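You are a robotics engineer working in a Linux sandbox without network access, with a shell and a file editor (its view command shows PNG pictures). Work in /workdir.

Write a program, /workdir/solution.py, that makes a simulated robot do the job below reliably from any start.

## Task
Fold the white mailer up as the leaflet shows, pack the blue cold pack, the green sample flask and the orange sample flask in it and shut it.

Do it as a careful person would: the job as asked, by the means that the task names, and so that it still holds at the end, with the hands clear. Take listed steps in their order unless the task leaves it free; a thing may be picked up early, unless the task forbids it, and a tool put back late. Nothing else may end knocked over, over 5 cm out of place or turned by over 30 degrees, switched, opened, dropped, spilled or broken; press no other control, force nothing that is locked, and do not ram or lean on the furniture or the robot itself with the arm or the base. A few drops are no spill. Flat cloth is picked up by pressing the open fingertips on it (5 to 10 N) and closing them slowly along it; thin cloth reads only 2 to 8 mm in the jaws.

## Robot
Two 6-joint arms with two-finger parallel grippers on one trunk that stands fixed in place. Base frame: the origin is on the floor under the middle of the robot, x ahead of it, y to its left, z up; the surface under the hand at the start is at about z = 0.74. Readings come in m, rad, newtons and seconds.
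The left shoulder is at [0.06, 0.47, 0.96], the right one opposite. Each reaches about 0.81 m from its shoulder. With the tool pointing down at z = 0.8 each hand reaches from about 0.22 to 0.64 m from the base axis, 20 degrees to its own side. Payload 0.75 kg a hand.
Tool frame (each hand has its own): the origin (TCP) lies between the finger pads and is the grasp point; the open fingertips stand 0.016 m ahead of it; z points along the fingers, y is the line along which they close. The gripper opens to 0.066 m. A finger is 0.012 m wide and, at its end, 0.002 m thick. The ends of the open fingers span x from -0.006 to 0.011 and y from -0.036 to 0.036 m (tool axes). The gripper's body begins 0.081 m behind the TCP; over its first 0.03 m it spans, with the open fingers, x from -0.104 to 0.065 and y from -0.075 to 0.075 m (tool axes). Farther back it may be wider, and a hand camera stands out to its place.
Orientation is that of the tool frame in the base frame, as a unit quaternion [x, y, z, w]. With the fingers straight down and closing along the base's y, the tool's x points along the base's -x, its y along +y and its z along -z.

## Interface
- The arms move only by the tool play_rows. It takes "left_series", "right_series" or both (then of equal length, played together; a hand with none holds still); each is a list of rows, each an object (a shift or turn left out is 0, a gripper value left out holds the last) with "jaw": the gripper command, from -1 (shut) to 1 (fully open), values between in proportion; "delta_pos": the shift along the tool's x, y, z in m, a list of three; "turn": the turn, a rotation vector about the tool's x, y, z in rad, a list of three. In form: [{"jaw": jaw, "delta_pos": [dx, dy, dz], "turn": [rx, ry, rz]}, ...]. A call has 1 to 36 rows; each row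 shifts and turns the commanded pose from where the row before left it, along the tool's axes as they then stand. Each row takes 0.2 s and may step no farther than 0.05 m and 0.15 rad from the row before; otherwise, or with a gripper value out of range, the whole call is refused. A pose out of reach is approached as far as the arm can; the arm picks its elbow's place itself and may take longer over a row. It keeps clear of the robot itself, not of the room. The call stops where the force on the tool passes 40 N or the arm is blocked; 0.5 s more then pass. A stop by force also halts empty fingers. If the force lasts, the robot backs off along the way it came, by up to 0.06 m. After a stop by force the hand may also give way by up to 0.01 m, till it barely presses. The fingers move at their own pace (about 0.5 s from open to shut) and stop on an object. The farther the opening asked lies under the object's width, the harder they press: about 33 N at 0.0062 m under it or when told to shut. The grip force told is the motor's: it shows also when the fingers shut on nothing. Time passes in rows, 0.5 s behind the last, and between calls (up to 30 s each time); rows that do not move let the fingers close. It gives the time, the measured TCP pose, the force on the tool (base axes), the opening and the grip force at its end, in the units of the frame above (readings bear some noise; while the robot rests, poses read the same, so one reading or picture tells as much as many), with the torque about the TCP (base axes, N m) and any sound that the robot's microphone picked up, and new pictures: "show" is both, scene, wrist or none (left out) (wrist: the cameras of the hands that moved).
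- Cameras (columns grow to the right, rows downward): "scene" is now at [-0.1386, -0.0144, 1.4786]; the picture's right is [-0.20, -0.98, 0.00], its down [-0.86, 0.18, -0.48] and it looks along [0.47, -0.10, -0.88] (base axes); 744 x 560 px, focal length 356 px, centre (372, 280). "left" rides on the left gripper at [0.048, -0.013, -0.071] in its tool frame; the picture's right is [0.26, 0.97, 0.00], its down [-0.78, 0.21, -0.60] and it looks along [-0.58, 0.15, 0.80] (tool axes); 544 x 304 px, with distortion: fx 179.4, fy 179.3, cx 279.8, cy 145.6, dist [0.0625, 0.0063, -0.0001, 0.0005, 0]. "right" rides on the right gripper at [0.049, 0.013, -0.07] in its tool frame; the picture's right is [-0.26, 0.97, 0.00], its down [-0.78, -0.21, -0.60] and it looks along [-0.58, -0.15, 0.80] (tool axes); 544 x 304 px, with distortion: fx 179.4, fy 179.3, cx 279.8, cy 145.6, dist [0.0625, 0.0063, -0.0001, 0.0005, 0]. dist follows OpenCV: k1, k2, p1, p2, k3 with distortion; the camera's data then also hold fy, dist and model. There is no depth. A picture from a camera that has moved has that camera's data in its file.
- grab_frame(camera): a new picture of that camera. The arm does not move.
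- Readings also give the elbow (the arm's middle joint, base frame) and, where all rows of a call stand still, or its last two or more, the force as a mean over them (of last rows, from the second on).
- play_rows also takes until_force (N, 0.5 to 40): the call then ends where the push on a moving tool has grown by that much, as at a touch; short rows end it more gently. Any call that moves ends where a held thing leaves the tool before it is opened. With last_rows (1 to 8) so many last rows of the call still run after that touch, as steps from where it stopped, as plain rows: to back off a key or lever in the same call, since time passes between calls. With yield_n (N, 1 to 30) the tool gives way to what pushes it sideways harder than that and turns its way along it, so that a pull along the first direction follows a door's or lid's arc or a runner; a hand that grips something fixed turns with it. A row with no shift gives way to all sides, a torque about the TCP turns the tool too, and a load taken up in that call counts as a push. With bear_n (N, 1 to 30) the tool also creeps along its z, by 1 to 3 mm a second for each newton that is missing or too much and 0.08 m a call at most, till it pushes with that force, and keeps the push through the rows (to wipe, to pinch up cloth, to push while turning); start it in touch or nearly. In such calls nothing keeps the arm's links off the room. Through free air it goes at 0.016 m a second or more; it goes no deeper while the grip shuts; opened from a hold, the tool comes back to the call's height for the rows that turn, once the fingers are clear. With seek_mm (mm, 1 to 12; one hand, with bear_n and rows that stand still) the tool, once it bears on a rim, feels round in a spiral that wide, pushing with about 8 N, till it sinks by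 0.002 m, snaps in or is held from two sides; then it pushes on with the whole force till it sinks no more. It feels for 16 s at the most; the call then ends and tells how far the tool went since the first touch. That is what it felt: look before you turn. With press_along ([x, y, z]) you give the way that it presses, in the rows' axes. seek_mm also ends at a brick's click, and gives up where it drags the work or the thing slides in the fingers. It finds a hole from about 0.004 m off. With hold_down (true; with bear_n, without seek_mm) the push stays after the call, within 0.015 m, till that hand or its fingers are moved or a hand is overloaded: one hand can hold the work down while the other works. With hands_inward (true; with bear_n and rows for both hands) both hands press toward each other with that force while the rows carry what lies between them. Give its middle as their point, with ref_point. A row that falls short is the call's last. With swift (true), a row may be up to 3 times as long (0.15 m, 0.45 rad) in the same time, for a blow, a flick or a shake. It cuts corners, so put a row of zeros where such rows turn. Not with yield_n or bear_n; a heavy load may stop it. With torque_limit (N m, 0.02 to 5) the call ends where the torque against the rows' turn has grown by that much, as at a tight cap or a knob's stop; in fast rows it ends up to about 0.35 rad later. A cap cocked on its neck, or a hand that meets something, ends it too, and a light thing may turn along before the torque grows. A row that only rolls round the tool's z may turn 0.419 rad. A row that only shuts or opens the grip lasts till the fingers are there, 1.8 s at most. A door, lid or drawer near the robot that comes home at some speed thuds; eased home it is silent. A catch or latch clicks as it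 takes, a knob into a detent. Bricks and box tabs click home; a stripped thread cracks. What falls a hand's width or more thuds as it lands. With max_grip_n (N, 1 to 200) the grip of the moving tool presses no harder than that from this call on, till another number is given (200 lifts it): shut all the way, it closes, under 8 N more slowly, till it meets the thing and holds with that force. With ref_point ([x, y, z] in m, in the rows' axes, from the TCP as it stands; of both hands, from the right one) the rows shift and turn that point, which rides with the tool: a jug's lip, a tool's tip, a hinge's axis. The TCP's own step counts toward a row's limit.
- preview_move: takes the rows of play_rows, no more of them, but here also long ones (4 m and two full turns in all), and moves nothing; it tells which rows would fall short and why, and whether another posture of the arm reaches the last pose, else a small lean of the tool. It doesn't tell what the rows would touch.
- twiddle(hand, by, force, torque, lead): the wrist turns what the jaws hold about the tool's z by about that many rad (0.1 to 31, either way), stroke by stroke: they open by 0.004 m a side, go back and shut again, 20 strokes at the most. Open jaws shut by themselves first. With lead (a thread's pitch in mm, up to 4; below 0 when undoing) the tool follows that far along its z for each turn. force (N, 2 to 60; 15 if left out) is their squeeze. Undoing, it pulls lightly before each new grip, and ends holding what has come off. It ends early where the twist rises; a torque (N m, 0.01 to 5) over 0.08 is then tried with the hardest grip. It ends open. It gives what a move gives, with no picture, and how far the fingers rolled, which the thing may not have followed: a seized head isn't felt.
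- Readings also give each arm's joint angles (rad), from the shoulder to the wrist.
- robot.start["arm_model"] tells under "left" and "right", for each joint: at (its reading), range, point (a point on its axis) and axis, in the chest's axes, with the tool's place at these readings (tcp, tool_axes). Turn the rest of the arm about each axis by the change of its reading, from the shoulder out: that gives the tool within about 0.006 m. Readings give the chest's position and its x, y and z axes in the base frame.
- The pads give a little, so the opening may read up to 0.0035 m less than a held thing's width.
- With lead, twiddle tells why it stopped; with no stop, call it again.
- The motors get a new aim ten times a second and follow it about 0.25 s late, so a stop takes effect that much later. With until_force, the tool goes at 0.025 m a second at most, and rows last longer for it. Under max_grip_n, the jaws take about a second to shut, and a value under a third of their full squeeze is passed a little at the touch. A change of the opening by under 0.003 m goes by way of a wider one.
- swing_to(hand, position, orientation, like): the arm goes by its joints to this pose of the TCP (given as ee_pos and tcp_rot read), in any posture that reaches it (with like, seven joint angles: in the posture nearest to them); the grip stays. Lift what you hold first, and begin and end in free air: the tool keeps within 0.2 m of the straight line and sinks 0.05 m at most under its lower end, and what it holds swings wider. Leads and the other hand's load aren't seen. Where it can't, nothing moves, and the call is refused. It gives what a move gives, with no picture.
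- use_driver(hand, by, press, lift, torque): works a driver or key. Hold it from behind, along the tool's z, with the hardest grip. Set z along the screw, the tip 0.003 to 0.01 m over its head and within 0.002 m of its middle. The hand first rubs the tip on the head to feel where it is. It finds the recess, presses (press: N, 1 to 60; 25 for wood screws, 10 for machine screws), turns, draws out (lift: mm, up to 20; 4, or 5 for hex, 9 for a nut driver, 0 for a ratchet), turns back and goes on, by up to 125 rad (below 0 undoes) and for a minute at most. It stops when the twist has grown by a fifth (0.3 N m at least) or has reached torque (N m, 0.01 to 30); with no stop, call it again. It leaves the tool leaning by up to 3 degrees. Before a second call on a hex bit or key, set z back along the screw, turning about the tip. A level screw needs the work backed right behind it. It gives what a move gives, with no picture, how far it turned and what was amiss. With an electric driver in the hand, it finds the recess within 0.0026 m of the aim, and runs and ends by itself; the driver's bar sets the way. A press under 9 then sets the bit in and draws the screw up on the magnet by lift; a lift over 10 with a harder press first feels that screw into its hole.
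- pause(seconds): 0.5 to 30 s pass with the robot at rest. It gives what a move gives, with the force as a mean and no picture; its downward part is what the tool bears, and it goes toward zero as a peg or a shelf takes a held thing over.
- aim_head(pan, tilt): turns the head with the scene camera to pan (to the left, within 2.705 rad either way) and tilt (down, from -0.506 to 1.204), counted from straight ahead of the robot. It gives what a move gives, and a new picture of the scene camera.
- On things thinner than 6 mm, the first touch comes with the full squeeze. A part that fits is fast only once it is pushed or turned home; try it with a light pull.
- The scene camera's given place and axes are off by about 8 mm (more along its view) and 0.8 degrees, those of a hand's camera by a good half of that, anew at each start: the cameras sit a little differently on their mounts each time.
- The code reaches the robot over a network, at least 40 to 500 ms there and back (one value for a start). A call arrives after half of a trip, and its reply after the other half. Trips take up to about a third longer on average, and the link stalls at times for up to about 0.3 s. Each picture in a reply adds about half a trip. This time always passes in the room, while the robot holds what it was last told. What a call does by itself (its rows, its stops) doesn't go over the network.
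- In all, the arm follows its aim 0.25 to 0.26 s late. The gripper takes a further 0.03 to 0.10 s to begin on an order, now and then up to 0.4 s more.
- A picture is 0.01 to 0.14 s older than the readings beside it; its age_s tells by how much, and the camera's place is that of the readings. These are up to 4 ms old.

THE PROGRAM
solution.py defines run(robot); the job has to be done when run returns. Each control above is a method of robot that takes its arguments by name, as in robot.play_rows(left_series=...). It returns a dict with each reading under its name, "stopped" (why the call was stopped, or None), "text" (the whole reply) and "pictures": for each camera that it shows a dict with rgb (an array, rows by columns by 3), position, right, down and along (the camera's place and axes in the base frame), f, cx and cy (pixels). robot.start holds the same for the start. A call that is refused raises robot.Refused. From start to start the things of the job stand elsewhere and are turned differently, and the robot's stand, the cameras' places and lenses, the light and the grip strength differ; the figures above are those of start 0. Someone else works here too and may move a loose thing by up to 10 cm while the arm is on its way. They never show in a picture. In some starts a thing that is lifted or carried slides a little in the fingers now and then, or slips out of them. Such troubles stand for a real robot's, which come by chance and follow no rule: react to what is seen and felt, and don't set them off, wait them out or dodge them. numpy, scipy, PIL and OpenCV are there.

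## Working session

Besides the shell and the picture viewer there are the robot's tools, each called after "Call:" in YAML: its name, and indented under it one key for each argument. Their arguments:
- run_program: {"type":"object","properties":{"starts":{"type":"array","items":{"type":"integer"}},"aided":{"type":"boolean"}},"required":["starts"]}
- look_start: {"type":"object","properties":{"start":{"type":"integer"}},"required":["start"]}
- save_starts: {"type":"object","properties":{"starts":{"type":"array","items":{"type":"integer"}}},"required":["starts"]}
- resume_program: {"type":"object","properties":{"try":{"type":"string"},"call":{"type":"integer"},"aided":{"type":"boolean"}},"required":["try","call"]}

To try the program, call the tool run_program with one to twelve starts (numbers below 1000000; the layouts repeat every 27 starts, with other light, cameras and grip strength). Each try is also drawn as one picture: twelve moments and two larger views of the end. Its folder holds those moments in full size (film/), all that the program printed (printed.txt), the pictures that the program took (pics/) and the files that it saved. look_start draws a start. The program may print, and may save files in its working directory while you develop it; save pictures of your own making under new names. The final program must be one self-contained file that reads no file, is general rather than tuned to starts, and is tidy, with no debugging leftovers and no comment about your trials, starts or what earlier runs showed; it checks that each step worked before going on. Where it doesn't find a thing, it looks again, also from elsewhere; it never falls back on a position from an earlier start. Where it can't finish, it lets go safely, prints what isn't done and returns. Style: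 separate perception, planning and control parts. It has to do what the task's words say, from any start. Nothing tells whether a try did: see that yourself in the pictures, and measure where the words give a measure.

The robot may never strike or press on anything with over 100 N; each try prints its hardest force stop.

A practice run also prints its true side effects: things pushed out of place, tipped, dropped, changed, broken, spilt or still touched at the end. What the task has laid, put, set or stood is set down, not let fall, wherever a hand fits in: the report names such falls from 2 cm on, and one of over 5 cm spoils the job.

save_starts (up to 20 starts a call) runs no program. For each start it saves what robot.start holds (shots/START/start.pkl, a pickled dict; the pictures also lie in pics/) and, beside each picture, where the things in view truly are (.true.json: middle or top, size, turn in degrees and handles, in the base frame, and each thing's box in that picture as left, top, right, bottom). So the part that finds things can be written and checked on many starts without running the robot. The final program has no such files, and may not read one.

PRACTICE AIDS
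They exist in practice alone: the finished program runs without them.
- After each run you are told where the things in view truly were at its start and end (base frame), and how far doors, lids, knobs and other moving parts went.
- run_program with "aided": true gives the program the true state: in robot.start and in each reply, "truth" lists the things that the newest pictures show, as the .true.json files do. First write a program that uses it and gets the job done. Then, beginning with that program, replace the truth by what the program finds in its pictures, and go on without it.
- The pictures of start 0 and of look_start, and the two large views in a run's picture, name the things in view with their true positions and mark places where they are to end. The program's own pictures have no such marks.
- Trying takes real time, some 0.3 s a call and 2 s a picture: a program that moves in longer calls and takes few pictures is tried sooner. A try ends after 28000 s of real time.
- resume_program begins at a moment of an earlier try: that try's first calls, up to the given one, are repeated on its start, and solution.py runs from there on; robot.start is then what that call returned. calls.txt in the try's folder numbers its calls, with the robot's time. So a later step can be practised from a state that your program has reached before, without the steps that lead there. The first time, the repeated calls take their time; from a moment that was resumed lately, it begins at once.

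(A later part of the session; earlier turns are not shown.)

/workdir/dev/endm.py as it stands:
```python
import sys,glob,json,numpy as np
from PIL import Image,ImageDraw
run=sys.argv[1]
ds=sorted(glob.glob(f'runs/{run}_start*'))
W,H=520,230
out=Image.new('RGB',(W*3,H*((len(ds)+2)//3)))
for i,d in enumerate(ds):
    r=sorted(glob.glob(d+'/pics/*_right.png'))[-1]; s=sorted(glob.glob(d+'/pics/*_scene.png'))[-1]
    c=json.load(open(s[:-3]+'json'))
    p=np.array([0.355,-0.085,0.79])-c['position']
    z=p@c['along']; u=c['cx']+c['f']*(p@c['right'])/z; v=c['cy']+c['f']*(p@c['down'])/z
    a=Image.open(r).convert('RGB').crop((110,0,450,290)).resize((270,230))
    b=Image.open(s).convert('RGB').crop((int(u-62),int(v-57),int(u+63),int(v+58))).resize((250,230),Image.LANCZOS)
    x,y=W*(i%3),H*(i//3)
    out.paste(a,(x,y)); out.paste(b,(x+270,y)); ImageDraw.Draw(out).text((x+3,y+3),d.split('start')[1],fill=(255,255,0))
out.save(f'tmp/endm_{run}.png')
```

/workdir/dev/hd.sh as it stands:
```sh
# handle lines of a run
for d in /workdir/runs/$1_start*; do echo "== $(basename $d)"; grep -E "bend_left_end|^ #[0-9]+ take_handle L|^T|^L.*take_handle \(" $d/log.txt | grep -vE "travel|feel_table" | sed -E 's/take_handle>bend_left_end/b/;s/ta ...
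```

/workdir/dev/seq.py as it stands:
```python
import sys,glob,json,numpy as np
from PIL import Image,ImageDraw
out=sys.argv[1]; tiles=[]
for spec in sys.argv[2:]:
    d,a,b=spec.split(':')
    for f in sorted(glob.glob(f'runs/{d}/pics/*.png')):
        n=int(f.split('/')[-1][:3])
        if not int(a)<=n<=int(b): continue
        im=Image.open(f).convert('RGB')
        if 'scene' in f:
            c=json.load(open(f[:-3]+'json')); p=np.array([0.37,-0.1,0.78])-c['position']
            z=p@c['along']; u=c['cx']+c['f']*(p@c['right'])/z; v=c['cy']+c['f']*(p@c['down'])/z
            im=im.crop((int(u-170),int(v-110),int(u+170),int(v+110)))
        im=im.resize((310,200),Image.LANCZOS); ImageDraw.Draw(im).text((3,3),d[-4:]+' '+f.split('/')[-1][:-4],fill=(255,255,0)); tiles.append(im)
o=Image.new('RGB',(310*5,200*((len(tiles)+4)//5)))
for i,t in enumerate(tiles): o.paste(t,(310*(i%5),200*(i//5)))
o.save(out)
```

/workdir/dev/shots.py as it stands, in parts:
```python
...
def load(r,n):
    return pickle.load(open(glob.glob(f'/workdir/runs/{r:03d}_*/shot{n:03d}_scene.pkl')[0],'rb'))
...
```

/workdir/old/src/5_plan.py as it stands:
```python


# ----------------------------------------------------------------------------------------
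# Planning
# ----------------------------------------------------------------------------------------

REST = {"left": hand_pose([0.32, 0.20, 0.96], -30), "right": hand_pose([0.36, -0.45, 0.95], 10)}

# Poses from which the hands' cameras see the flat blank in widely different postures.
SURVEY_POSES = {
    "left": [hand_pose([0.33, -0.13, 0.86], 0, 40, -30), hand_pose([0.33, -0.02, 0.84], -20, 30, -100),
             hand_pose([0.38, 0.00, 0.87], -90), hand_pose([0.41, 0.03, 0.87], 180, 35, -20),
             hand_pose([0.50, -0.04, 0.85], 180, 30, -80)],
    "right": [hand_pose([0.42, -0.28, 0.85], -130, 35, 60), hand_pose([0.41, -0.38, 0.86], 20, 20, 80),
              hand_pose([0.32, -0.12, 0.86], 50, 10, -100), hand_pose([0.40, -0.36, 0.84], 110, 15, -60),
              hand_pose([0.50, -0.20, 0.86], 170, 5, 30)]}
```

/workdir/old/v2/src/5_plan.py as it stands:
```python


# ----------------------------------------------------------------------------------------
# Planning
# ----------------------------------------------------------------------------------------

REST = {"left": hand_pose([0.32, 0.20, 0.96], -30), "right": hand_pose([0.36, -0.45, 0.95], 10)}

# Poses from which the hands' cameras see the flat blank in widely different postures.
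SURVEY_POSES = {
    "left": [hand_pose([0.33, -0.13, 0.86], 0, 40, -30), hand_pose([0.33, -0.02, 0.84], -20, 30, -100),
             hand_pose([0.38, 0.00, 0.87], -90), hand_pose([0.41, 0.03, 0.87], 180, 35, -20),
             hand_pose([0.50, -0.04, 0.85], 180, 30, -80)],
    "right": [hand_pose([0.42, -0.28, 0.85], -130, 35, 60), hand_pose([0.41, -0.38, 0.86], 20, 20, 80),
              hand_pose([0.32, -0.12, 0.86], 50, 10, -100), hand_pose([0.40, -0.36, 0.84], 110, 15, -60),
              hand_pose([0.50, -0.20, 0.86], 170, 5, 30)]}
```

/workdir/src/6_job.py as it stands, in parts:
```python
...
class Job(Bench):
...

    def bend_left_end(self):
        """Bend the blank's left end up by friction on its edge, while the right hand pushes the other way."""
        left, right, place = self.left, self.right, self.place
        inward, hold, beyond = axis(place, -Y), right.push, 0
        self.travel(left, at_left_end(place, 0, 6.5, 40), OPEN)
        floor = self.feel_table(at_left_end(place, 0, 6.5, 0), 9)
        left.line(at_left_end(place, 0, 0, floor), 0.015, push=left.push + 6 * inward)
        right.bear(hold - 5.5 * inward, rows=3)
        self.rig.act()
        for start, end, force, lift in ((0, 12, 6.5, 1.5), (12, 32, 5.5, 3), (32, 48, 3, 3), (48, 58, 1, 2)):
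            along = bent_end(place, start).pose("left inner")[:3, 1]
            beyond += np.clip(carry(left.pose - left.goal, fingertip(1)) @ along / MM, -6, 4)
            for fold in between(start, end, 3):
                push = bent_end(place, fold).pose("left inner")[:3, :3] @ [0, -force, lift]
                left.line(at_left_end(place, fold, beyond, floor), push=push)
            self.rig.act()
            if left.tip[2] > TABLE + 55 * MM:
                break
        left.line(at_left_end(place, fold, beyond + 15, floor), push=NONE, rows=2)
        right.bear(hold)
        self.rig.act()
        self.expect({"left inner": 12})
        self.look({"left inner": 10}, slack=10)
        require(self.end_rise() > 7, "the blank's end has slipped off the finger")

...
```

```bash
cd /workdir && for r in 110_start34 110_start36 110_start39 112_start34 116_start64 116_start72 122_start2014; do echo == $r; grep -E 'bend_left_end|^T' runs/$r/log.txt | grep -v travel | cut -c1-210 | sed 's/take_handle>//;s/bend_left_end/ble/' | head -9; done; sed -n '/^def bent_end/,/^def under_left_end/p' src/5_plan.py; sed -n '/^def at_left_end/,/^def /p' src/5_plan.py
```

```text
== 110_start34
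 #75 ble>feel_table L2 [1 225 15] e[1 2 3] F[1 -1 2] w66.2 
 #76 ble>feel_table L1 [-2 223 10] e[-2 0 -2] F[-6 11 4] w66.2 
 #77 ble>feel_table L2 [-2 222 5] e[-2 -1 -1] F[-8 11 8] w66.2 
 #78 ble L3 [-2 215 5] e[-2 -1 0] F[-8 30 16] w66.3 R3 [50 -19 2] e[1 0 -1] F[-5 -7 18] w65.3 
 #79 ble L3 [-12 208 7] e[-12 -6 -14] F[-1 10 -8] w66.2 R3 [51 -17 2] e[2 2 -1] F[-2 -11 17] w65.6 
 #80 ble L3 [-15 201 25] e[-15 1 -18] F[-3 19 -3] w66.3 R3 [52 -17 2] e[3 2 -1] F[-1 -12 17] w66.0 
 #81 ble L3 [-14 197 28] e[-14 13 -26] F[6 -11 -2] w66.2 R3 [52 -15 2] e[3 4 -1] F[1 1 1] w66.1  !! stopped in row 2 (right hand): the force on the tool passed its limit at 40 N (the readi
T #81 TROUBLE ble: a move was stopped in row 2 (right hand): the force on the tool passed its limit at 40 N (the readings are from after the stop); the commanded pose is now the measured o
 #99 ble>feel_table L2 [0 224 16] e[0 1 4] F[1 -2 3] w66.1 
== 110_start36
 #63 ble>feel_table L2 [3 222 14] e[3 -1 2] F[1 -3 3] w66.0 
 #64 ble>feel_table L1 [-1 223 10] e[-1 0 -2] F[-1 4 3] w66.0 
 #65 ble>feel_table L2 [-3 225 4] e[-3 2 -2] F[-6 7 10] w66.0 
 #66 ble L3 [-4 215 5] e[-4 -1 0] F[-7 23 12] w66.0 R3 [13 -22 2] e[2 -5 -1] F[6 -5 17] w65.6 
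 #67 ble L3 [-7 214 9] e[-7 0 -12] F[0 12 -6] w66.0 R3 [11 -21 2] e[0 -4 -1] F[4 -8 20] w66.2 
 #68 ble L3 [-10 210 29] e[-10 7 -15] F[-3 21 -3] w66.1 R3 [11 -21 2] e[0 -4 -1] F[6 -11 19] w66.2 
 #69 ble L3 [-10 205 39] e[-10 16 -20] F[3 -6 -1] w66.0 R3 [11 -21 2] e[0 -4 -1] F[0 -1 1] w66.1  !! stopped in row 3 (left hand): the force on the tool passed its limit at 40 N (the readi
T #69 TROUBLE ble: a move was stopped in row 3 (left hand): the force on the tool passed its limit at 40 N (the readings are from after the stop); the commanded pose is now the measured on
T #113 TROUBLE fold_front>pinch>check_grip: the right hand has no proper hold of the front panel
== 110_start39
 #58 ble>feel_table L2 [2 221 14] e[2 -2 2] F[0 -2 2] w65.8 
 #59 ble>feel_table L1 [0 223 12] e[0 0 0] F[1 -1 2] w65.8 
 #60 ble>feel_table L2 [-1 225 5] e[-1 2 -1] F[-4 6 9] w66.3 
 #61 ble L3 [-3 216 6] e[-3 0 1] F[-4 24 12] w66.4 R3 [21 -21 2] e[-1 -4 -1] F[-7 -12 17] w65.8 
 #62 ble L3 [-8 214 11] e[-8 0 -10] F[2 10 -6] w66.4 R3 [21 -19 2] e[-1 -2 -1] F[-5 -14 17] w65.9 
 #63 ble L3 [-12 207 20] e[-12 4 -24] F[0 -2 3] w65.7 R3 [23 -16 2] e[1 1 -1] F[3 2 1] w66.0  !! stopped in row 3 (right hand): the force on the tool passed its limit at 40 N (the readings
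T #63 TROUBLE ble: a move was stopped in row 3 (right hand): the force on the tool passed its limit at 40 N (the readings are from after the stop); the commanded pose is now the measured o
 #82 ble>feel_table L2 [1 224 11] e[1 1 -1] F[1 -2 3] w65.8 
 #83 ble>feel_table L2 [0 225 5] e[0 2 -1] F[0 2 9] w65.9 
== 112_start34
 #73 ble>feel_table L2 [1 224 14] e[1 1 2] F[2 -2 3] w66.0 
 #74 ble>feel_table L1 [-3 223 10] e[-3 0 -2] F[-7 11 3] w66.0 
 #75 ble>feel_table L1 [1 223 11] e[1 0 -1] F[-7 9 2] w66.0 
 #76 ble>feel_table L2 [1 223 5] e[1 0 -1] F[-6 11 6] w66.0 
 #77 ble>feel_table L1 [1 223 5] e[1 0 -1] F[-1 2 11] w66.0 
 #78 ble L3 [1 215 5] e[1 -1 0] F[-7 28 16] w66.1 R3 [46 -22 2] e[0 -1 -1] F[-8 -8 16] w65.5 
 #79 ble L3 [-6 207 7] e[-6 -7 -14] F[2 -2 0] w66.0 R3 [48 -21 2] e[2 0 -1] F[1 0 0] w66.1  !! stopped in row 3 (right hand): the force on the tool passed its limit at 40 N (the readings a
T #79 TROUBLE ble: a move was stopped in row 3 (right hand): the force on the tool passed its limit at 40 N (the readings are from after the stop); the commanded pose is now the measured o
 #98 ble>feel_table L2 [0 223 13] e[0 0 1] F[1 -1 3] w65.8 
== 116_start64
 #65 ble>feel_table L2 [2 222 13] e[2 -1 1] F[1 -1 3] w66.0 
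 #66 ble>feel_table L2 [0 223 6] e[0 0 0] F[1 -1 7] w66.0 
 #67 ble L3 [-2 215 6] e[-2 -1 0] F[-6 24 9] w66.1 R3 [17 -23 2] e[2 -3 -1] F[2 -6 14] w65.8 
 #68 ble L3 [-5 212 9] e[-5 -1 -12] F[2 -1 1] w66.1 R3 [16 -21 2] e[1 -1 -1] F[-3 -2 2] w65.8  !! stopped in row 3 (right hand): the force on the tool passed its limit at 40 N (the reading
T #68 TROUBLE ble: a move was stopped in row 3 (right hand): the force on the tool passed its limit at 40 N (the readings are from after the stop); the commanded pose is now the measured o
 #87 ble>feel_table L2 [1 223 13] e[1 0 1] F[0 1 3] w66.2 
 #88 ble>feel_table L2 [1 224 6] e[1 1 0] F[-4 9 7] w66.1 
 #89 ble L3 [-2 215 6] e[-2 -1 0] F[-5 24 11] w66.2 R3 [15 -22 2] e[0 -2 -1] F[0 -7 16] w65.8 
 #90 ble L3 [-6 214 11] e[-6 1 -10] F[2 14 -6] w66.2 R3 [14 -21 2] e[-1 -1 -1] F[0 -10 20] w65.8 
== 116_start72
 #64 ble>feel_table L2 [1 225 13] e[1 2 1] F[-2 3 3] w66.0 
 #65 ble>feel_table L1 [-1 223 10] e[-1 0 -2] F[-7 10 3] w66.0 
 #66 ble>feel_table L2 [-1 222 5] e[-1 -1 -1] F[-7 10 7] w66.0 
 #67 ble L3 [-3 214 5] e[-3 -2 0] F[-3 22 12] w66.1 R3 [18 -21 2] e[3 -1 -1] F[-3 -8 22] w66.2 
 #68 ble L3 [-4 212 8] e[-4 -1 -13] F[3 -5 0] w66.0 R3 [19 -21 2] e[4 -1 -1] F[1 0 2] w66.2  !! stopped in row 3 (right hand): the force on the tool passed its limit at 40 N (the readings 
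T #68 TROUBLE ble: a move was stopped in row 3 (right hand): the force on the tool passed its limit at 40 N (the readings are from after the stop); the commanded pose is now the measured o
 #85 ble>feel_table L2 [1 223 12] e[1 0 0] F[0 -2 3] w65.8 
 #86 ble>feel_table L2 [1 224 5] e[1 1 -1] F[-2 3 10] w65.8 
 #87 ble L3 [-1 215 6] e[-1 -1 1] F[-5 25 12] w65.8 R3 [17 -21 2] e[2 -1 -1] F[2 -4 13] w66.1 
== 122_start2014
 #59 ble>feel_table L2 [0 221 14] e[0 -2 2] F[2 -2 4] w66.0 
 #60 ble>feel_table L2 [-1 224 6] e[-1 1 0] F[-8 9 7] w66.0 
 #61 ble L3 [-2 216 6] e[-2 0 0] F[-7 26 12] w66.1 R3 [17 -20 3] e[3 0 0] F[-3 -12 16] w66.0 
 #62 ble L3 [-3 215 11] e[-3 1 -11] F[1 14 -7] w66.0 
 #63 ble L3 [-3 202 43] e[-3 -2 -3] F[2 4 -4] w66.0 
 #64 ble L3 [-18 171 63] e[-18 -18 3] F[-7 13 1] w66.0 
 #65 ble L2 [2 200 68] e[2 1 -3] F[7 -13 -2] w66.0 R2 [16 -15 3] e[2 5 0] F[-4 2 10] w66.2 
L #66 t98 ble (308 -217 -3.8) err (0 -1 -0.2) Li=1/-0 mis 0.0 |
T #66 TROUBLE ble: the blank's end has slipped off the finger
def bent_end(place, fold):
    return Mailer(place, {"left top": fold / 2, "left inner": fold / 2})


def at_left_end(place, fold, beyond, w):
    """The outer fingertip against the edge of the blank's left end, which it bends up by friction."""
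    point = bent_end(place, fold).point(0, 248.5 + beyond, 0, "left inner") + w * MM * Z
    return hand_pose(point, place[2], 10, place[2] - 90, fingertip(1))


def under_left_end(place, v, w, lean):
def at_left_end(place, fold, beyond, w):
    """The outer fingertip against the edge of the blank's left end, which it bends up by friction."""
    point = bent_end(place, fold).point(0, 248.5 + beyond, 0, "left inner") + w * MM * Z
    return hand_pose(point, place[2], 10, place[2] - 90, fingertip(1))


def under_left_end(place, v, w, lean):
```

```bash
cd /workdir && cmp solution.py runs/127_start3000/solution.py && cmp solution.py runs/128_start3023/solution.py && echo same-file; grep -nE "print\(|open\(|pickle|truth|debug|TODO|^import|^from" solution.py; echo --- comments; grep -nE "^\s*#|  # " solution.py | grep -v -- '-----' | cut -c1-150; python3 - <<'E'
import ast,re
s=open('/workdir/solution.py').read(); t=ast.parse(s)
names=[n.name for n in ast.walk(t) if isinstance(n,(ast.FunctionDef,ast.ClassDef))]+[x.id for n in t.body if isinstance(n,ast.Assign) for tg in n.targets for x in ast.walk(tg) if isinstance(x,ast.Name)]
print('unused:',[n for n in set(names) if len(re.findall(r'\b'+n+r'\b',s))<2])
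E
```

```text
same-file
8:import itertools
9:import re
11:import cv2
12:import numpy as np
13:from scipy import ndimage, optimize, spatial
14:from scipy.spatial.transform import Rotation
1687:                print(f"Stopped, since {complaint}. Not done:", "; ".join(name for name, _ in steps[index:]))
1689:        print("The mailer is folded, packed and shut.")
--- comments
31:# Geometry
122:# The mailer's model
127:# The left half of the flat blank's outline as (u, v) in mm; None marks a slit between panels.
293:# Perception
372:# The edges of a finger in the tool's frame, with y counted from its pad, and the points to try on each.
497:# The robot's own plate, which hides the near edge of the table.
726:# Kinematics
749:    # Spread of the errors: joint zeros, shoulder shift, tool shift and tool turn.
825:# Control
1023:                # Card that springs off the fingers ends a call too, and slackens both arms: go on from there.
1093:# Planning
1098:# Poses from which the hands' cameras see the flat blank in widely different postures.
1107:# Poses from which the hands' cameras overlook the table.
1113:# Where the mailer has to lie for each part of the work to be within the hands' reach.
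1122:# Where each item is out of the folding's way, and where the right hand can pick it up.
1126:# Where the box stands while an item goes in, and the item's v and the height of its underside there.
1170:# From how far back a hand looks at an item before it grasps it or draws it along.
1186:# Where fingertips press to draw the mailer along: u, v, the jaws' opening and the hand's heading.
1198:# The blank's left end serves as a handle until the front wall stands.
1268:# An ear is pushed in by shut fingers. A stroke gives its wall (-1 front, 1 back), the ear's folds at the
1269:# halts and on the way back, the way out as v and w, and then, by the ear's fold, the fingertips' height
1270:# and the hand's heading, lean and toward as for the left side.
1296:# A side wall is raised and rolled over by the fingertip that ends up inside the box. A step gives that
1297:# fingertip's v and w, the hand's lean inward, the jaws' opening and the hand's heading as for the right side.
1336:# A wing is swept round by one finger and creased between both. A step gives that fingertip's way
1337:# ahead of the lid and its v, and the jaws' opening.
1522:# The job
1937:            # The blank's right end hangs on the finger, and only seems to be turned.
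2047:                # The outer finger has come down on top of the wall: it steps off outward.
2065:                # The tabs have stuck on the floor short of their slots: lift them a little.
unused: ['__str__']
```

Call:
run_program:
  starts: [3024,3025,3026]

```text
start 3024: the program ran to its end; ended at 674 s after 448 calls; force stops 0; side effects: none; picture: runs/130_start3024/film.png
truly, at the start (base frame, m): white mailer middle [0.268, -0.193, 0.741], turned -103.0 degrees; blue cold pack middle [0.342, 0.099, 0.748], turned -10.0 degrees; white mailer inside top [0.272, -0.194, 0.743], turned -103.0 degrees; green sample flask middle [0.441, 0.019, 0.749], turned -83.0 degrees; orange sample flask middle [0.483, -0.438, 0.749], turned -77.0 degrees; white mailer left inner wall middle [0.314, 0.014, 0.741], turned to 0.0 degrees (shut 90.0, open 0.0); white mailer left wall top middle [0.306, -0.026, 0.741], turned to 0.0 degrees (shut 90.0, open 0.0); white mailer right back ear middle [0.336, -0.328, 0.741], turned to 0.0 degrees (shut 90.0, open 0.0); white mailer left outer wall middle [0.297, -0.066, 0.741], turned to -0.0 degrees (shut 90.0, open 0.0); white mailer right lid wing middle [0.431, -0.343, 0.741], turned to 0.0 degrees (shut 90.0, open 0.0); white mailer left back ear middle [0.386, -0.101, 0.741], turned to 0.0 degrees (shut 90.0, open 0.0); white mailer right wall top middle [0.231, -0.361, 0.741], turned to 0.0 degrees (shut 90.0, open 0.0); white mailer right inner wall middle [0.222, -0.4, 0.741], turned to 0.0 degrees (shut 90.0, open 0.0); white mailer right outer wall middle [0.24, -0.321, 0.741], turned to -0.0 degrees (shut 90.0, open 0.0); white mailer left front ear middle [0.201, -0.059, 0.741],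 turned to -0.0 degrees (shut 90.0, open 0.0); white mailer left lid wing middle [0.479, -0.128, 0.741], turned to 0.0 degrees (shut 90.0, open 0.0)
truly, at the end (base frame, m): white mailer middle [0.356, -0.084, 0.741], turned -92.0 degrees; white mailer inside top [0.36, -0.084, 0.743], turned -92.0 degrees; green sample flask middle [0.36, -0.052, 0.752], turned -2.0 degrees; yellow cream spout middle [0.291, 0.262, 0.76], turned -55.0 degrees; white mailer left wall top middle [0.359, 0.006, 0.816], turned to 92.4 degrees (shut 90.0, open 0.0); white mailer left outer wall middle [0.359, 0.009, 0.779], turned to 89.6 degrees (shut 90.0, open 0.0); white mailer left inner wall middle [0.359, 0.002, 0.779], turned to 87.0 degrees (shut 90.0, open 0.0); milk tank middle [0.515, 0.245, 0.782], turned -90.0 degrees; white mailer left back ear middle [0.393, 0.005, 0.779], turned to 89.5 degrees (shut 90.0, open 0.0); white mailer right wall top middle [0.353, -0.174, 0.816], turned to 90.8 degrees (shut 90.0, open 0.0); orange float middle [0.325, 0.415, 0.75], turned -90.0 degrees; brass bowl nut middle [0.215, 0.4, 0.746], turned -180.0 degrees; white mailer lid middle [0.361, -0.084, 0.814], turned to 95.3 degrees (shut 90.0, open 0.0); white mailer right outer wall middle [0.353, -0.178, 0.779], turned to 89.6 degrees (shut 90.0, open 0.0); white mailer right inner wall middle [0.353, -0.171, 0.779], turned to 88.6 degrees (shut 90.0, open 0.0); white mailer right lid wing middle [0.36, -0.165, 0.786], turned to 93.3 degrees (shut 90.0, open 0.0)
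truly, parts that move: white mailer left inner wall turns from 90 (shut) to 0 (open) degrees: 0 at the start, 0 to 110.1 on the way, 87 at the end; white mailer left wall top turns from 90 (shut) to 0 (open) degrees: 0 at the start, -0.8 to 98.1 on the way, 92.4 at the end; white mailer right back ear turns from 90 (shut) to 0 (open) degrees: 0 at the start, -70.5 to 148.9 on the way, 89.5 at the end; white mailer left outer wall turns from 90 (shut) to 0 (open) degrees: -0 at the start, -0.4 to 90.3 on the way, 89.6 at the end; white mailer right lid wing turns from 90 (shut) to 0 (open) degrees: 0 at the start, -9.2 to 172 on the way, 93.3 at the end; white mailer left back ear turns from 90 (shut) to 0 (open) degrees: 0 at the start, -70.5 to 136.9 on the way, 89.5 at the end; white mailer right wall top turns from 90 (shut) to 0 (open) degrees: 0 at the start, -0.1 to 95.5 on the way, 90.8 at the end; white mailer right inner wall turns from 90 (shut) to 0 (open) degrees: 0 at the start, -0.1 to 110.4 on the way, 88.6 at the end
The mailer is folded, packed and shut.

start 3025: the program ran to its end; ended at 657 s after 429 calls; force stops 0; side effects: none; picture: runs/130_start3025/film.png
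truly, at the start (base frame, m): white mailer middle [0.264, -0.191, 0.741], turned -86.0 degrees; blue cold pack middle [0.332, 0.104, 0.748], turned 13.0 degrees; white mailer inside top [0.268, -0.191, 0.743], turned -86.0 degrees; green sample flask middle [0.582, 0.0, 0.749], turned -74.0 degrees; orange sample flask middle [0.471, -0.399, 0.749], turned -113.0 degrees; white mailer left back ear middle [0.35, -0.068, 0.741], turned to 0.0 degrees (shut 90.0, open 0.0); white mailer left wall top middle [0.251, -0.02, 0.741], turned to 0.0 degrees (shut 90.0, open 0.0); white mailer left inner wall middle [0.248, 0.02, 0.741], turned to 0.0 degrees (shut 90.0, open 0.0); white mailer right back ear middle [0.368, -0.3, 0.741], turned to 0.0 degrees (shut 90.0, open 0.0); white mailer left lid wing middle [0.446, -0.067, 0.741], turned to 0.0 degrees (shut 90.0, open 0.0); white mailer left outer wall middle [0.254, -0.06, 0.741], turned to -0.0 degrees (shut 90.0, open 0.0); white mailer right lid wing middle [0.463, -0.286, 0.741], turned to 0.0 degrees (shut 90.0, open 0.0); white mailer right outer wall middle [0.274, -0.322, 0.741], turned to -0.0 degrees (shut 90.0, open 0.0); white mailer right wall top middle [0.277, -0.362, 0.741], turned to 0.0 degrees (shut 90.0, open 0.0); white mailer right inner wall middle [0.28, -0.403, 0.741], turned to 0.0 degrees (shut 90.0, open 0.0); white mailer back wall middle [0.36, -0.184, 0.741], turned to -0.0 degrees (shut 90.0, open 0.0)
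truly, at the end (base frame, m): white mailer middle [0.36, -0.083, 0.741], turned -91.0 degrees; blue cold pack middle [0.36, -0.119, 0.751], turned -2.0 degrees; green sample flask middle [0.36, -0.053, 0.752], turned -1.0 degrees; orange sample flask middle [0.364, -0.105, 0.769], turned -1.0 degrees; yellow cream spout middle [0.291, 0.262, 0.76], turned -55.0 degrees; white mailer left wall top middle [0.361, 0.008, 0.816], turned to 92.3 degrees (shut 90.0, open 0.0); white mailer left outer wall middle [0.362, 0.011, 0.779], turned to 89.6 degrees (shut 90.0, open 0.0); milk tank middle [0.515, 0.245, 0.782], turned -90.0 degrees; white mailer left lid wing middle [0.365, -0.002, 0.786], turned to 93.1 degrees (shut 90.0, open 0.0); white mailer left inner wall middle [0.361, 0.004, 0.779], turned to 87.1 degrees (shut 90.0, open 0.0); white mailer left back ear middle [0.394, 0.007, 0.778], turned to 89.5 degrees (shut 90.0, open 0.0); orange float middle [0.325, 0.415, 0.75], turned -90.0 degrees; white mailer right wall top middle [0.359, -0.173, 0.817], turned to 90.2 degrees (shut 90.0, open 0.0); brass bowl nut middle [0.215, 0.4, 0.746], turned 180.0 degrees; white mailer lid middle [0.363, -0.083, 0.814], turned to 92.8 degrees (shut 90.0, open 0.0); white mailer right outer wall middle [0.359, -0.176, 0.779], turned to 89.6 degrees (shut 90.0, open 0.0)
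truly, parts that move: white mailer left back ear turns from 90 (shut) to 0 (open) degrees: 0 at the start, -71.5 to 143 on the way, 89.5 at the end; white mailer left wall top turns from 90 (shut) to 0 (open) degrees: 0 at the start, -1 to 98.3 on the way, 92.3 at the end; white mailer left inner wall turns from 90 (shut) to 0 (open) degrees: 0 at the start, 0 to 110 on the way, 87.1 at the end; white mailer right back ear turns from 90 (shut) to 0 (open) degrees: 0 at the start, -71.5 to 155.6 on the way, 89.5 at the end; white mailer left lid wing turns from 90 (shut) to 0 (open) degrees: 0 at the start, -6.7 to 172 on the way, 93.1 at the end; white mailer left outer wall turns from 90 (shut) to 0 (open) degrees: -0 at the start, -0.8 to 90.3 on the way, 89.6 at the end; white mailer right lid wing turns from 90 (shut) to 0 (open) degrees: 0 at the start, 0 to 172 on the way, 93.2 at the end; white mailer right outer wall turns from 90 (shut) to 0 (open) degrees: -0 at the start, -0 to 90.3 on the way, 89.6 at the end
The mailer is folded, packed and shut.

start 3026: the program ran to its end; ended at 721 s after 431 calls; force stops 0; side effects: none; picture: runs/130_start3026/film.png
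truly, at the start (base frame, m): white mailer middle [0.281, -0.218, 0.741], turned -87.0 degrees; blue cold pack middle [0.355, 0.085, 0.748], turned -21.0 degrees; white mailer inside top [0.285, -0.218, 0.743], turned -87.0 degrees; green sample flask middle [0.485, 0.019, 0.749], turned -100.0 degrees; orange sample flask middle [0.426, -0.479, 0.749], turned -119.0 degrees; white mailer left wall top middle [0.272, -0.046, 0.741], turned to 0.0 degrees (shut 90.0, open 0.0); white mailer left inner wall middle [0.27, -0.006, 0.741], turned to 0.0 degrees (shut 90.0, open 0.0); white mailer left outer wall middle [0.274, -0.087, 0.741], turned to -0.0 degrees (shut 90.0, open 0.0); white mailer left back ear middle [0.37, -0.096, 0.741], turned to 0.0 degrees (shut 90.0, open 0.0); white mailer left lid wing middle [0.466, -0.098, 0.741], turned to 0.0 degrees (shut 90.0, open 0.0); white mailer back wall middle [0.378, -0.213, 0.741], turned to -0.0 degrees (shut 90.0, open 0.0); white mailer front wall middle [0.185, -0.223, 0.741], turned to -0.0 degrees (shut 90.0, open 0.0); white mailer right back ear middle [0.382, -0.329, 0.741], turned to 0.0 degrees (shut 90.0, open 0.0); white mailer right wall top middle [0.29, -0.389, 0.741], turned to 0.0 degrees (shut 90.0, open 0.0); white mailer right inner wall middle [0.293, -0.43, 0.741], turned to 0.0 degrees (shut 90.0, open 0.0); white mailer right outer wall middle [0.288, -0.349, 0.741], turned to -0.0 degrees (shut 90.0, open 0.0)
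truly, at the end (base frame, m): white mailer middle [0.355, -0.083, 0.741], turned -90.0 degrees; white mailer inside top [0.359, -0.083, 0.743], turned -90.0 degrees; green sample flask middle [0.357, -0.053, 0.752], turned -2.0 degrees; yellow cream spout middle [0.291, 0.262, 0.76], turned -55.0 degrees; white mailer left wall top middle [0.355, 0.007, 0.816], turned to 91.5 degrees (shut 90.0, open 0.0); white mailer left outer wall middle [0.355, 0.01, 0.779], turned to 89.6 degrees (shut 90.0, open 0.0); white mailer left lid wing middle [0.357, -0.003, 0.786], turned to 94.0 degrees (shut 90.0, open 0.0); white mailer left inner wall middle [0.355, 0.003, 0.779], turned to 87.9 degrees (shut 90.0, open 0.0); milk tank middle [0.515, 0.245, 0.782], turned -90.0 degrees; white mailer right wall top middle [0.354, -0.174, 0.817], turned to 89.9 degrees (shut 90.0, open 0.0); orange float middle [0.325, 0.415, 0.75], turned -90.0 degrees; white mailer lid middle [0.355, -0.083, 0.814], turned to 91.5 degrees (shut 90.0, open 0.0); brass bowl nut middle [0.215, 0.4, 0.746], turned -180.0 degrees; white mailer right outer wall middle [0.354, -0.177, 0.779], turned to 89.6 degrees (shut 90.0, open 0.0); white mailer right inner wall middle [0.354, -0.17, 0.78], turned to 89.6 degrees (shut 90.0, open 0.0); white mailer right lid wing middle [0.356, -0.163, 0.786], turned to 94.1 degrees (shut 90.0, open 0.0)
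truly, parts that move: white mailer left wall top turns from 90 (shut) to 0 (open) degrees: 0 at the start, -0.3 to 98.3 on the way, 91.5 at the end; white mailer left inner wall turns from 90 (shut) to 0 (open) degrees: 0 at the start, -0.3 to 109.9 on the way, 87.9 at the end; white mailer left outer wall turns from 90 (shut) to 0 (open) degrees: -0 at the start, -0.3 to 90.3 on the way, 89.6 at the end; white mailer left back ear turns from 90 (shut) to 0 (open) degrees: 0 at the start, -68.4 to 134 on the way, 89.5 at the end; white mailer left lid wing turns from 90 (shut) to 0 (open) degrees: 0 at the start, -10.1 to 172 on the way, 94 at the end; white mailer back wall turns from 90 (shut) to 0 (open) degrees: -0 at the start, -0.6 to 160.1 on the way, 90.8 at the end; white mailer front wall turns from 90 (shut) to 0 (open) degrees: -0 at the start, -0 to 92.1 on the way, 84.4 at the end; white mailer right back ear turns from 90 (shut) to 0 (open) degrees: 0 at the start, -68.4 to 155.3 on the way, 89.5 at the end
The mailer is folded, packed and shut.
```

```bash
cd /workdir && python3 dev/endm.py 130; python3 - <<'E'
import glob,json,numpy as np
for d in sorted(glob.glob('runs/127_*')+glob.glob('runs/128_*')+glob.glob('runs/130_*')):
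    s=''
    for f in sorted(glob.glob(d+'/pics/*.json')):
        if int(f.split('/')[-1][:3])<33: continue
        c=json.load(open(f))
        if 'scene' in f: s+='.'
        elif 'left' in f: s+='l'
        else: s+='B' if abs(c['position'][2]-0.95)<0.015 and np.dot(c['along'],[-0.58,0.15,-0.8])>0.99 else 'r'
    import re
    print(d[-4:],s.count('B'),re.sub(r'\.{4,}',lambda m:f'[{len(m[0])}]',s))
E
cmp solution.py tmp/final_v2.py && cmp solution.py runs/130_start3026/solution.py && echo final-in-place
```

```text
3000 3 ..l...r[35]l.r..B..l.r..B[4]r..B[10]
3001 3 ..l...r[36]l.r..B..l.r..B[4]r..B[14]
3002 3 ..l...r[37]l.r..B..l.r..B[4]r..B[10]
3003 3 ..l...r[35]l.r..B..l.r..B[4]r..B[10]
3004 3 ..l.l.l..r..r[35]l.r..B..l.r..B[4]r..B[10]
3005 3 ..l...r[34]l.r..B..l.r..B[4]r..B[10]
3006 3 ..l...r[35]l.r..B..l.r.r..B[4]r..B[10]
3007 3 ..l...r.r[35]l.r..B..r.r..B[4]r..B[14]
3008 3 ..l...r[35]l.r..B..l.r..B[4]r..B[10]
3009 3 ..l...r[36]l.r..B..l.r..B[4]r..B[10]
3010 3 ..l...r[34]l.r..B..r.r..B[4]r..B[10]
3011 3 ..l...r[35]l.r..B..l.r..B[4]r..B[10]
3012 4 ..l...r[36]l.r..B..l.r..B.rrr..B[4]r..B[10]
3013 3 [4]r[36]l.r..B..l.r..B[4]r..B[10]
3014 3 [39]l.r..B..r.r..B[4]r..B[10]
3015 3 ..l...r[35]l.r..B..l.r..B[4]r..B[10]
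3016 3 ..l...r[35]l.r..B..l.r..B[4]r..B[10]
3017 3 ..l...r[35]l.r..B..l.r..B[4]r..B[10]
3018 3 ..l[41]l.r..B..l.r..B[4]r..B[14]
3019 3 ..l...r[34]l.r..B..r.r..B[4]r..B[10]
3020 3 ..l...r[41]l.r..B..l.r..B[4]r..B[10]
3021 5 ..l[36]l.r...B.r.r...B.r..B..r.r..B[4]r..B[10]
3022 3 ..l...r[35]l.r..B..r..B[4]r..B[10]
3023 3 ..l..r..r[36]l.r..B..l.r..B[4]r..B[10]
3024 3 ..l..l..l.r[34]l.r..B...ll.r..B[4]r..B[10]
3025 3 ..l...r[34]l.r..B..r.r..B[4]r..B[10]
3026 3 ..l[37]l.r..B..l.r..B[4]r..B[10]
final-in-place
```

View /workdir/tmp/endm_130.png

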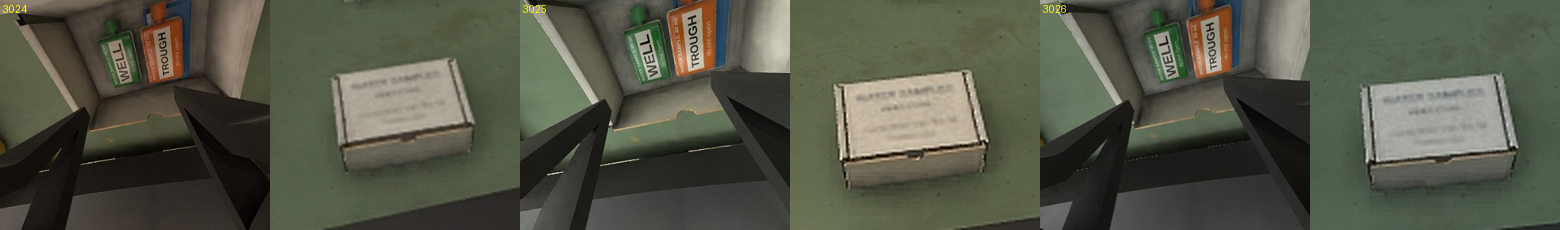

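```bash
cd /workdir && python3 dev/seq.py tmp/s3.png 127_start3001:396:999 127_start3007:414:999 128_start3018:429:999 && python3 -c "
from PIL import Image
i=Image.open('/workdir/tmp/s3.png'); print(i.size)"
```

```text
(1550, 1800)
```

View /workdir/tmp/s3.png

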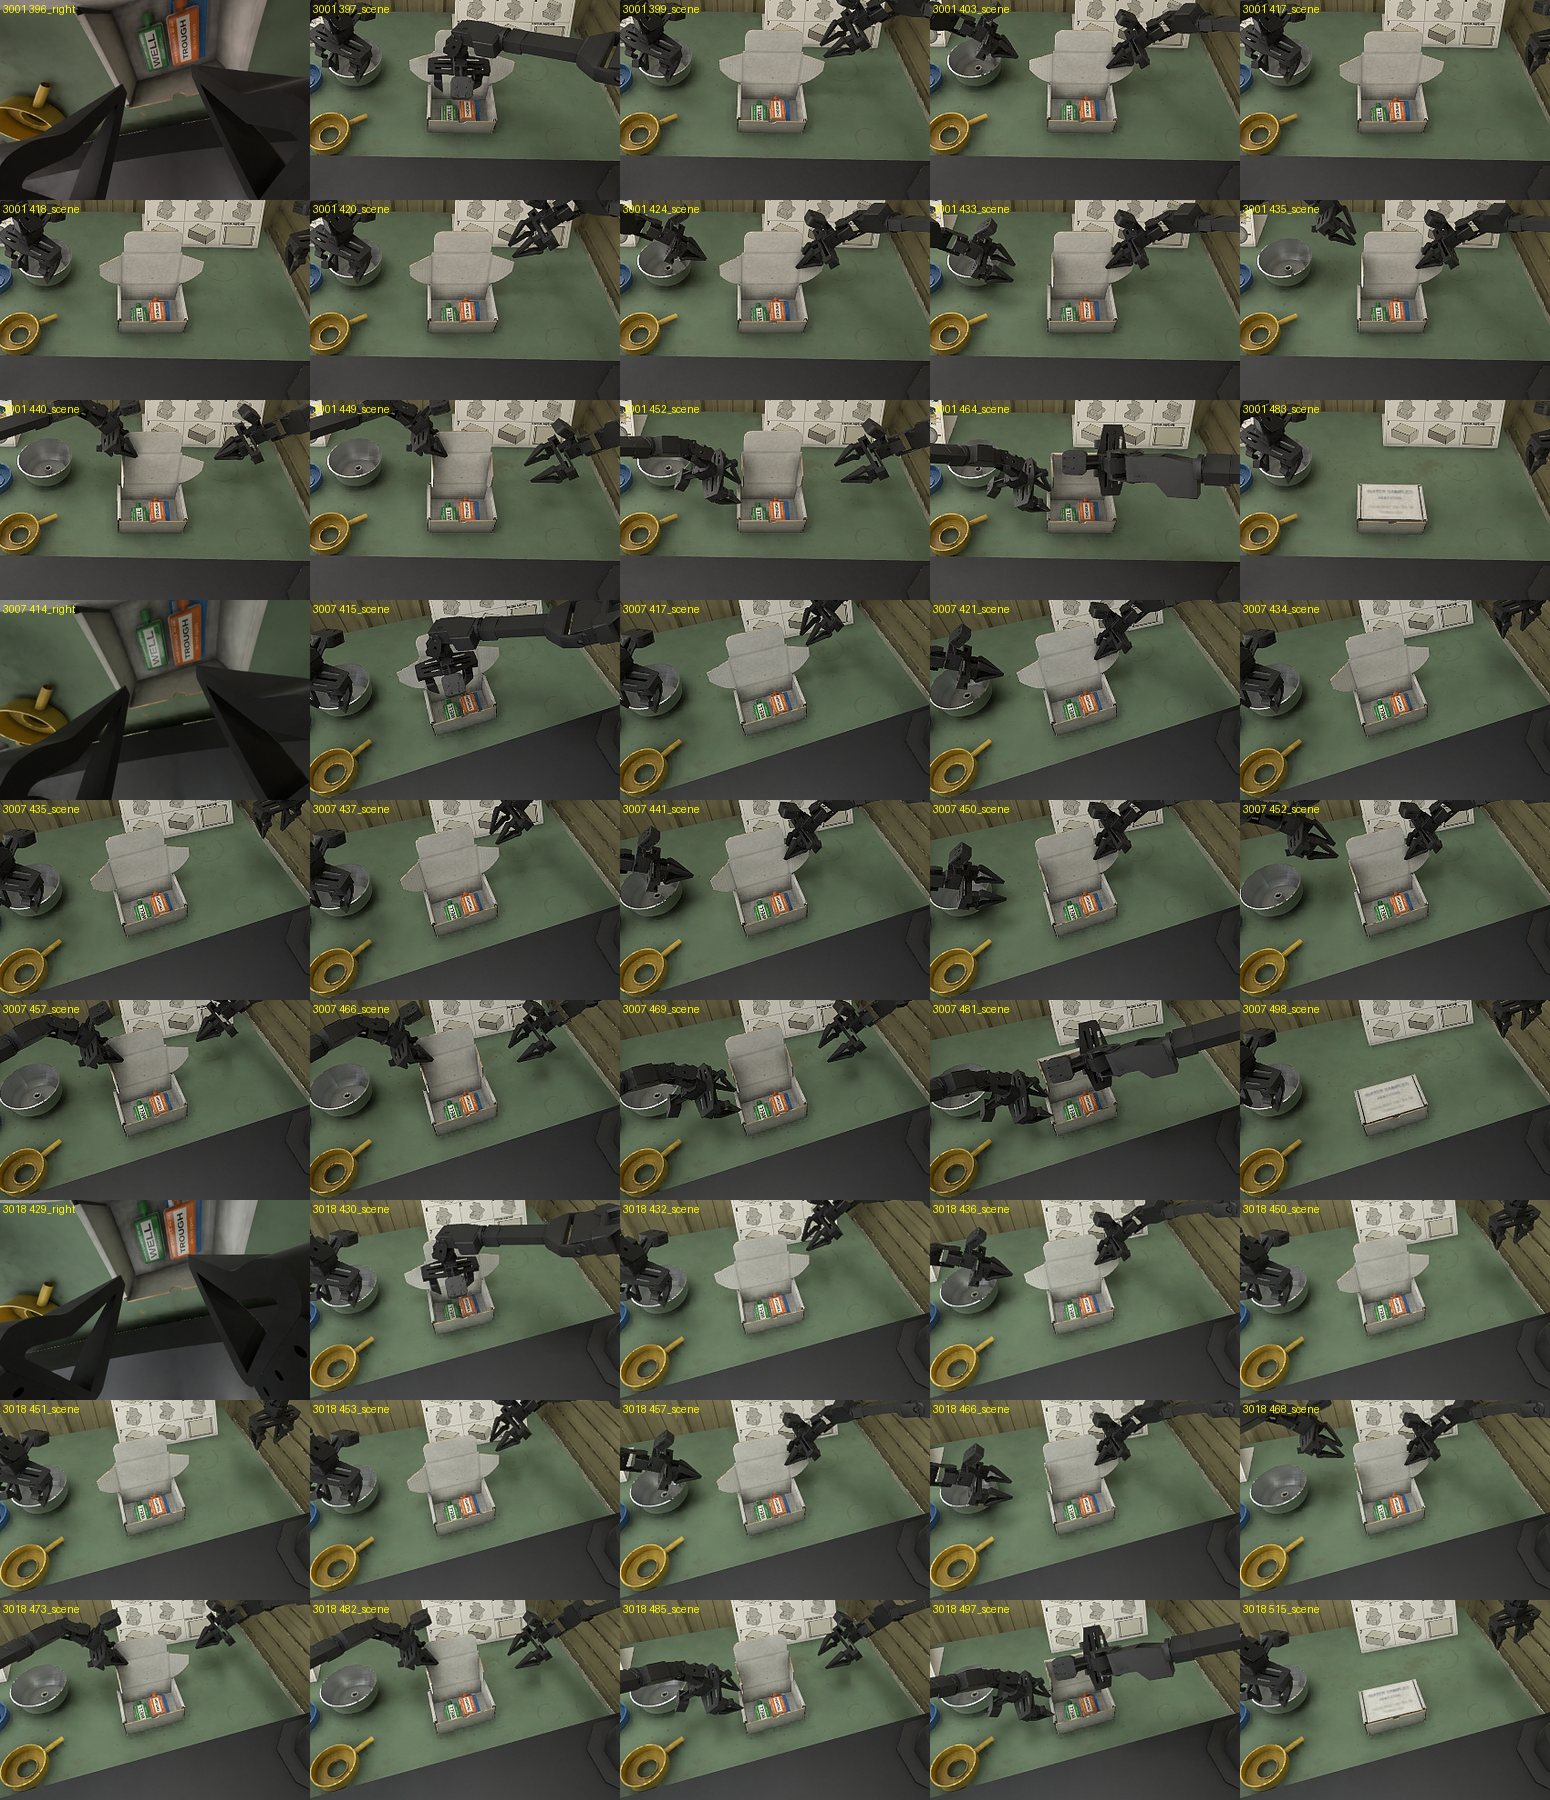

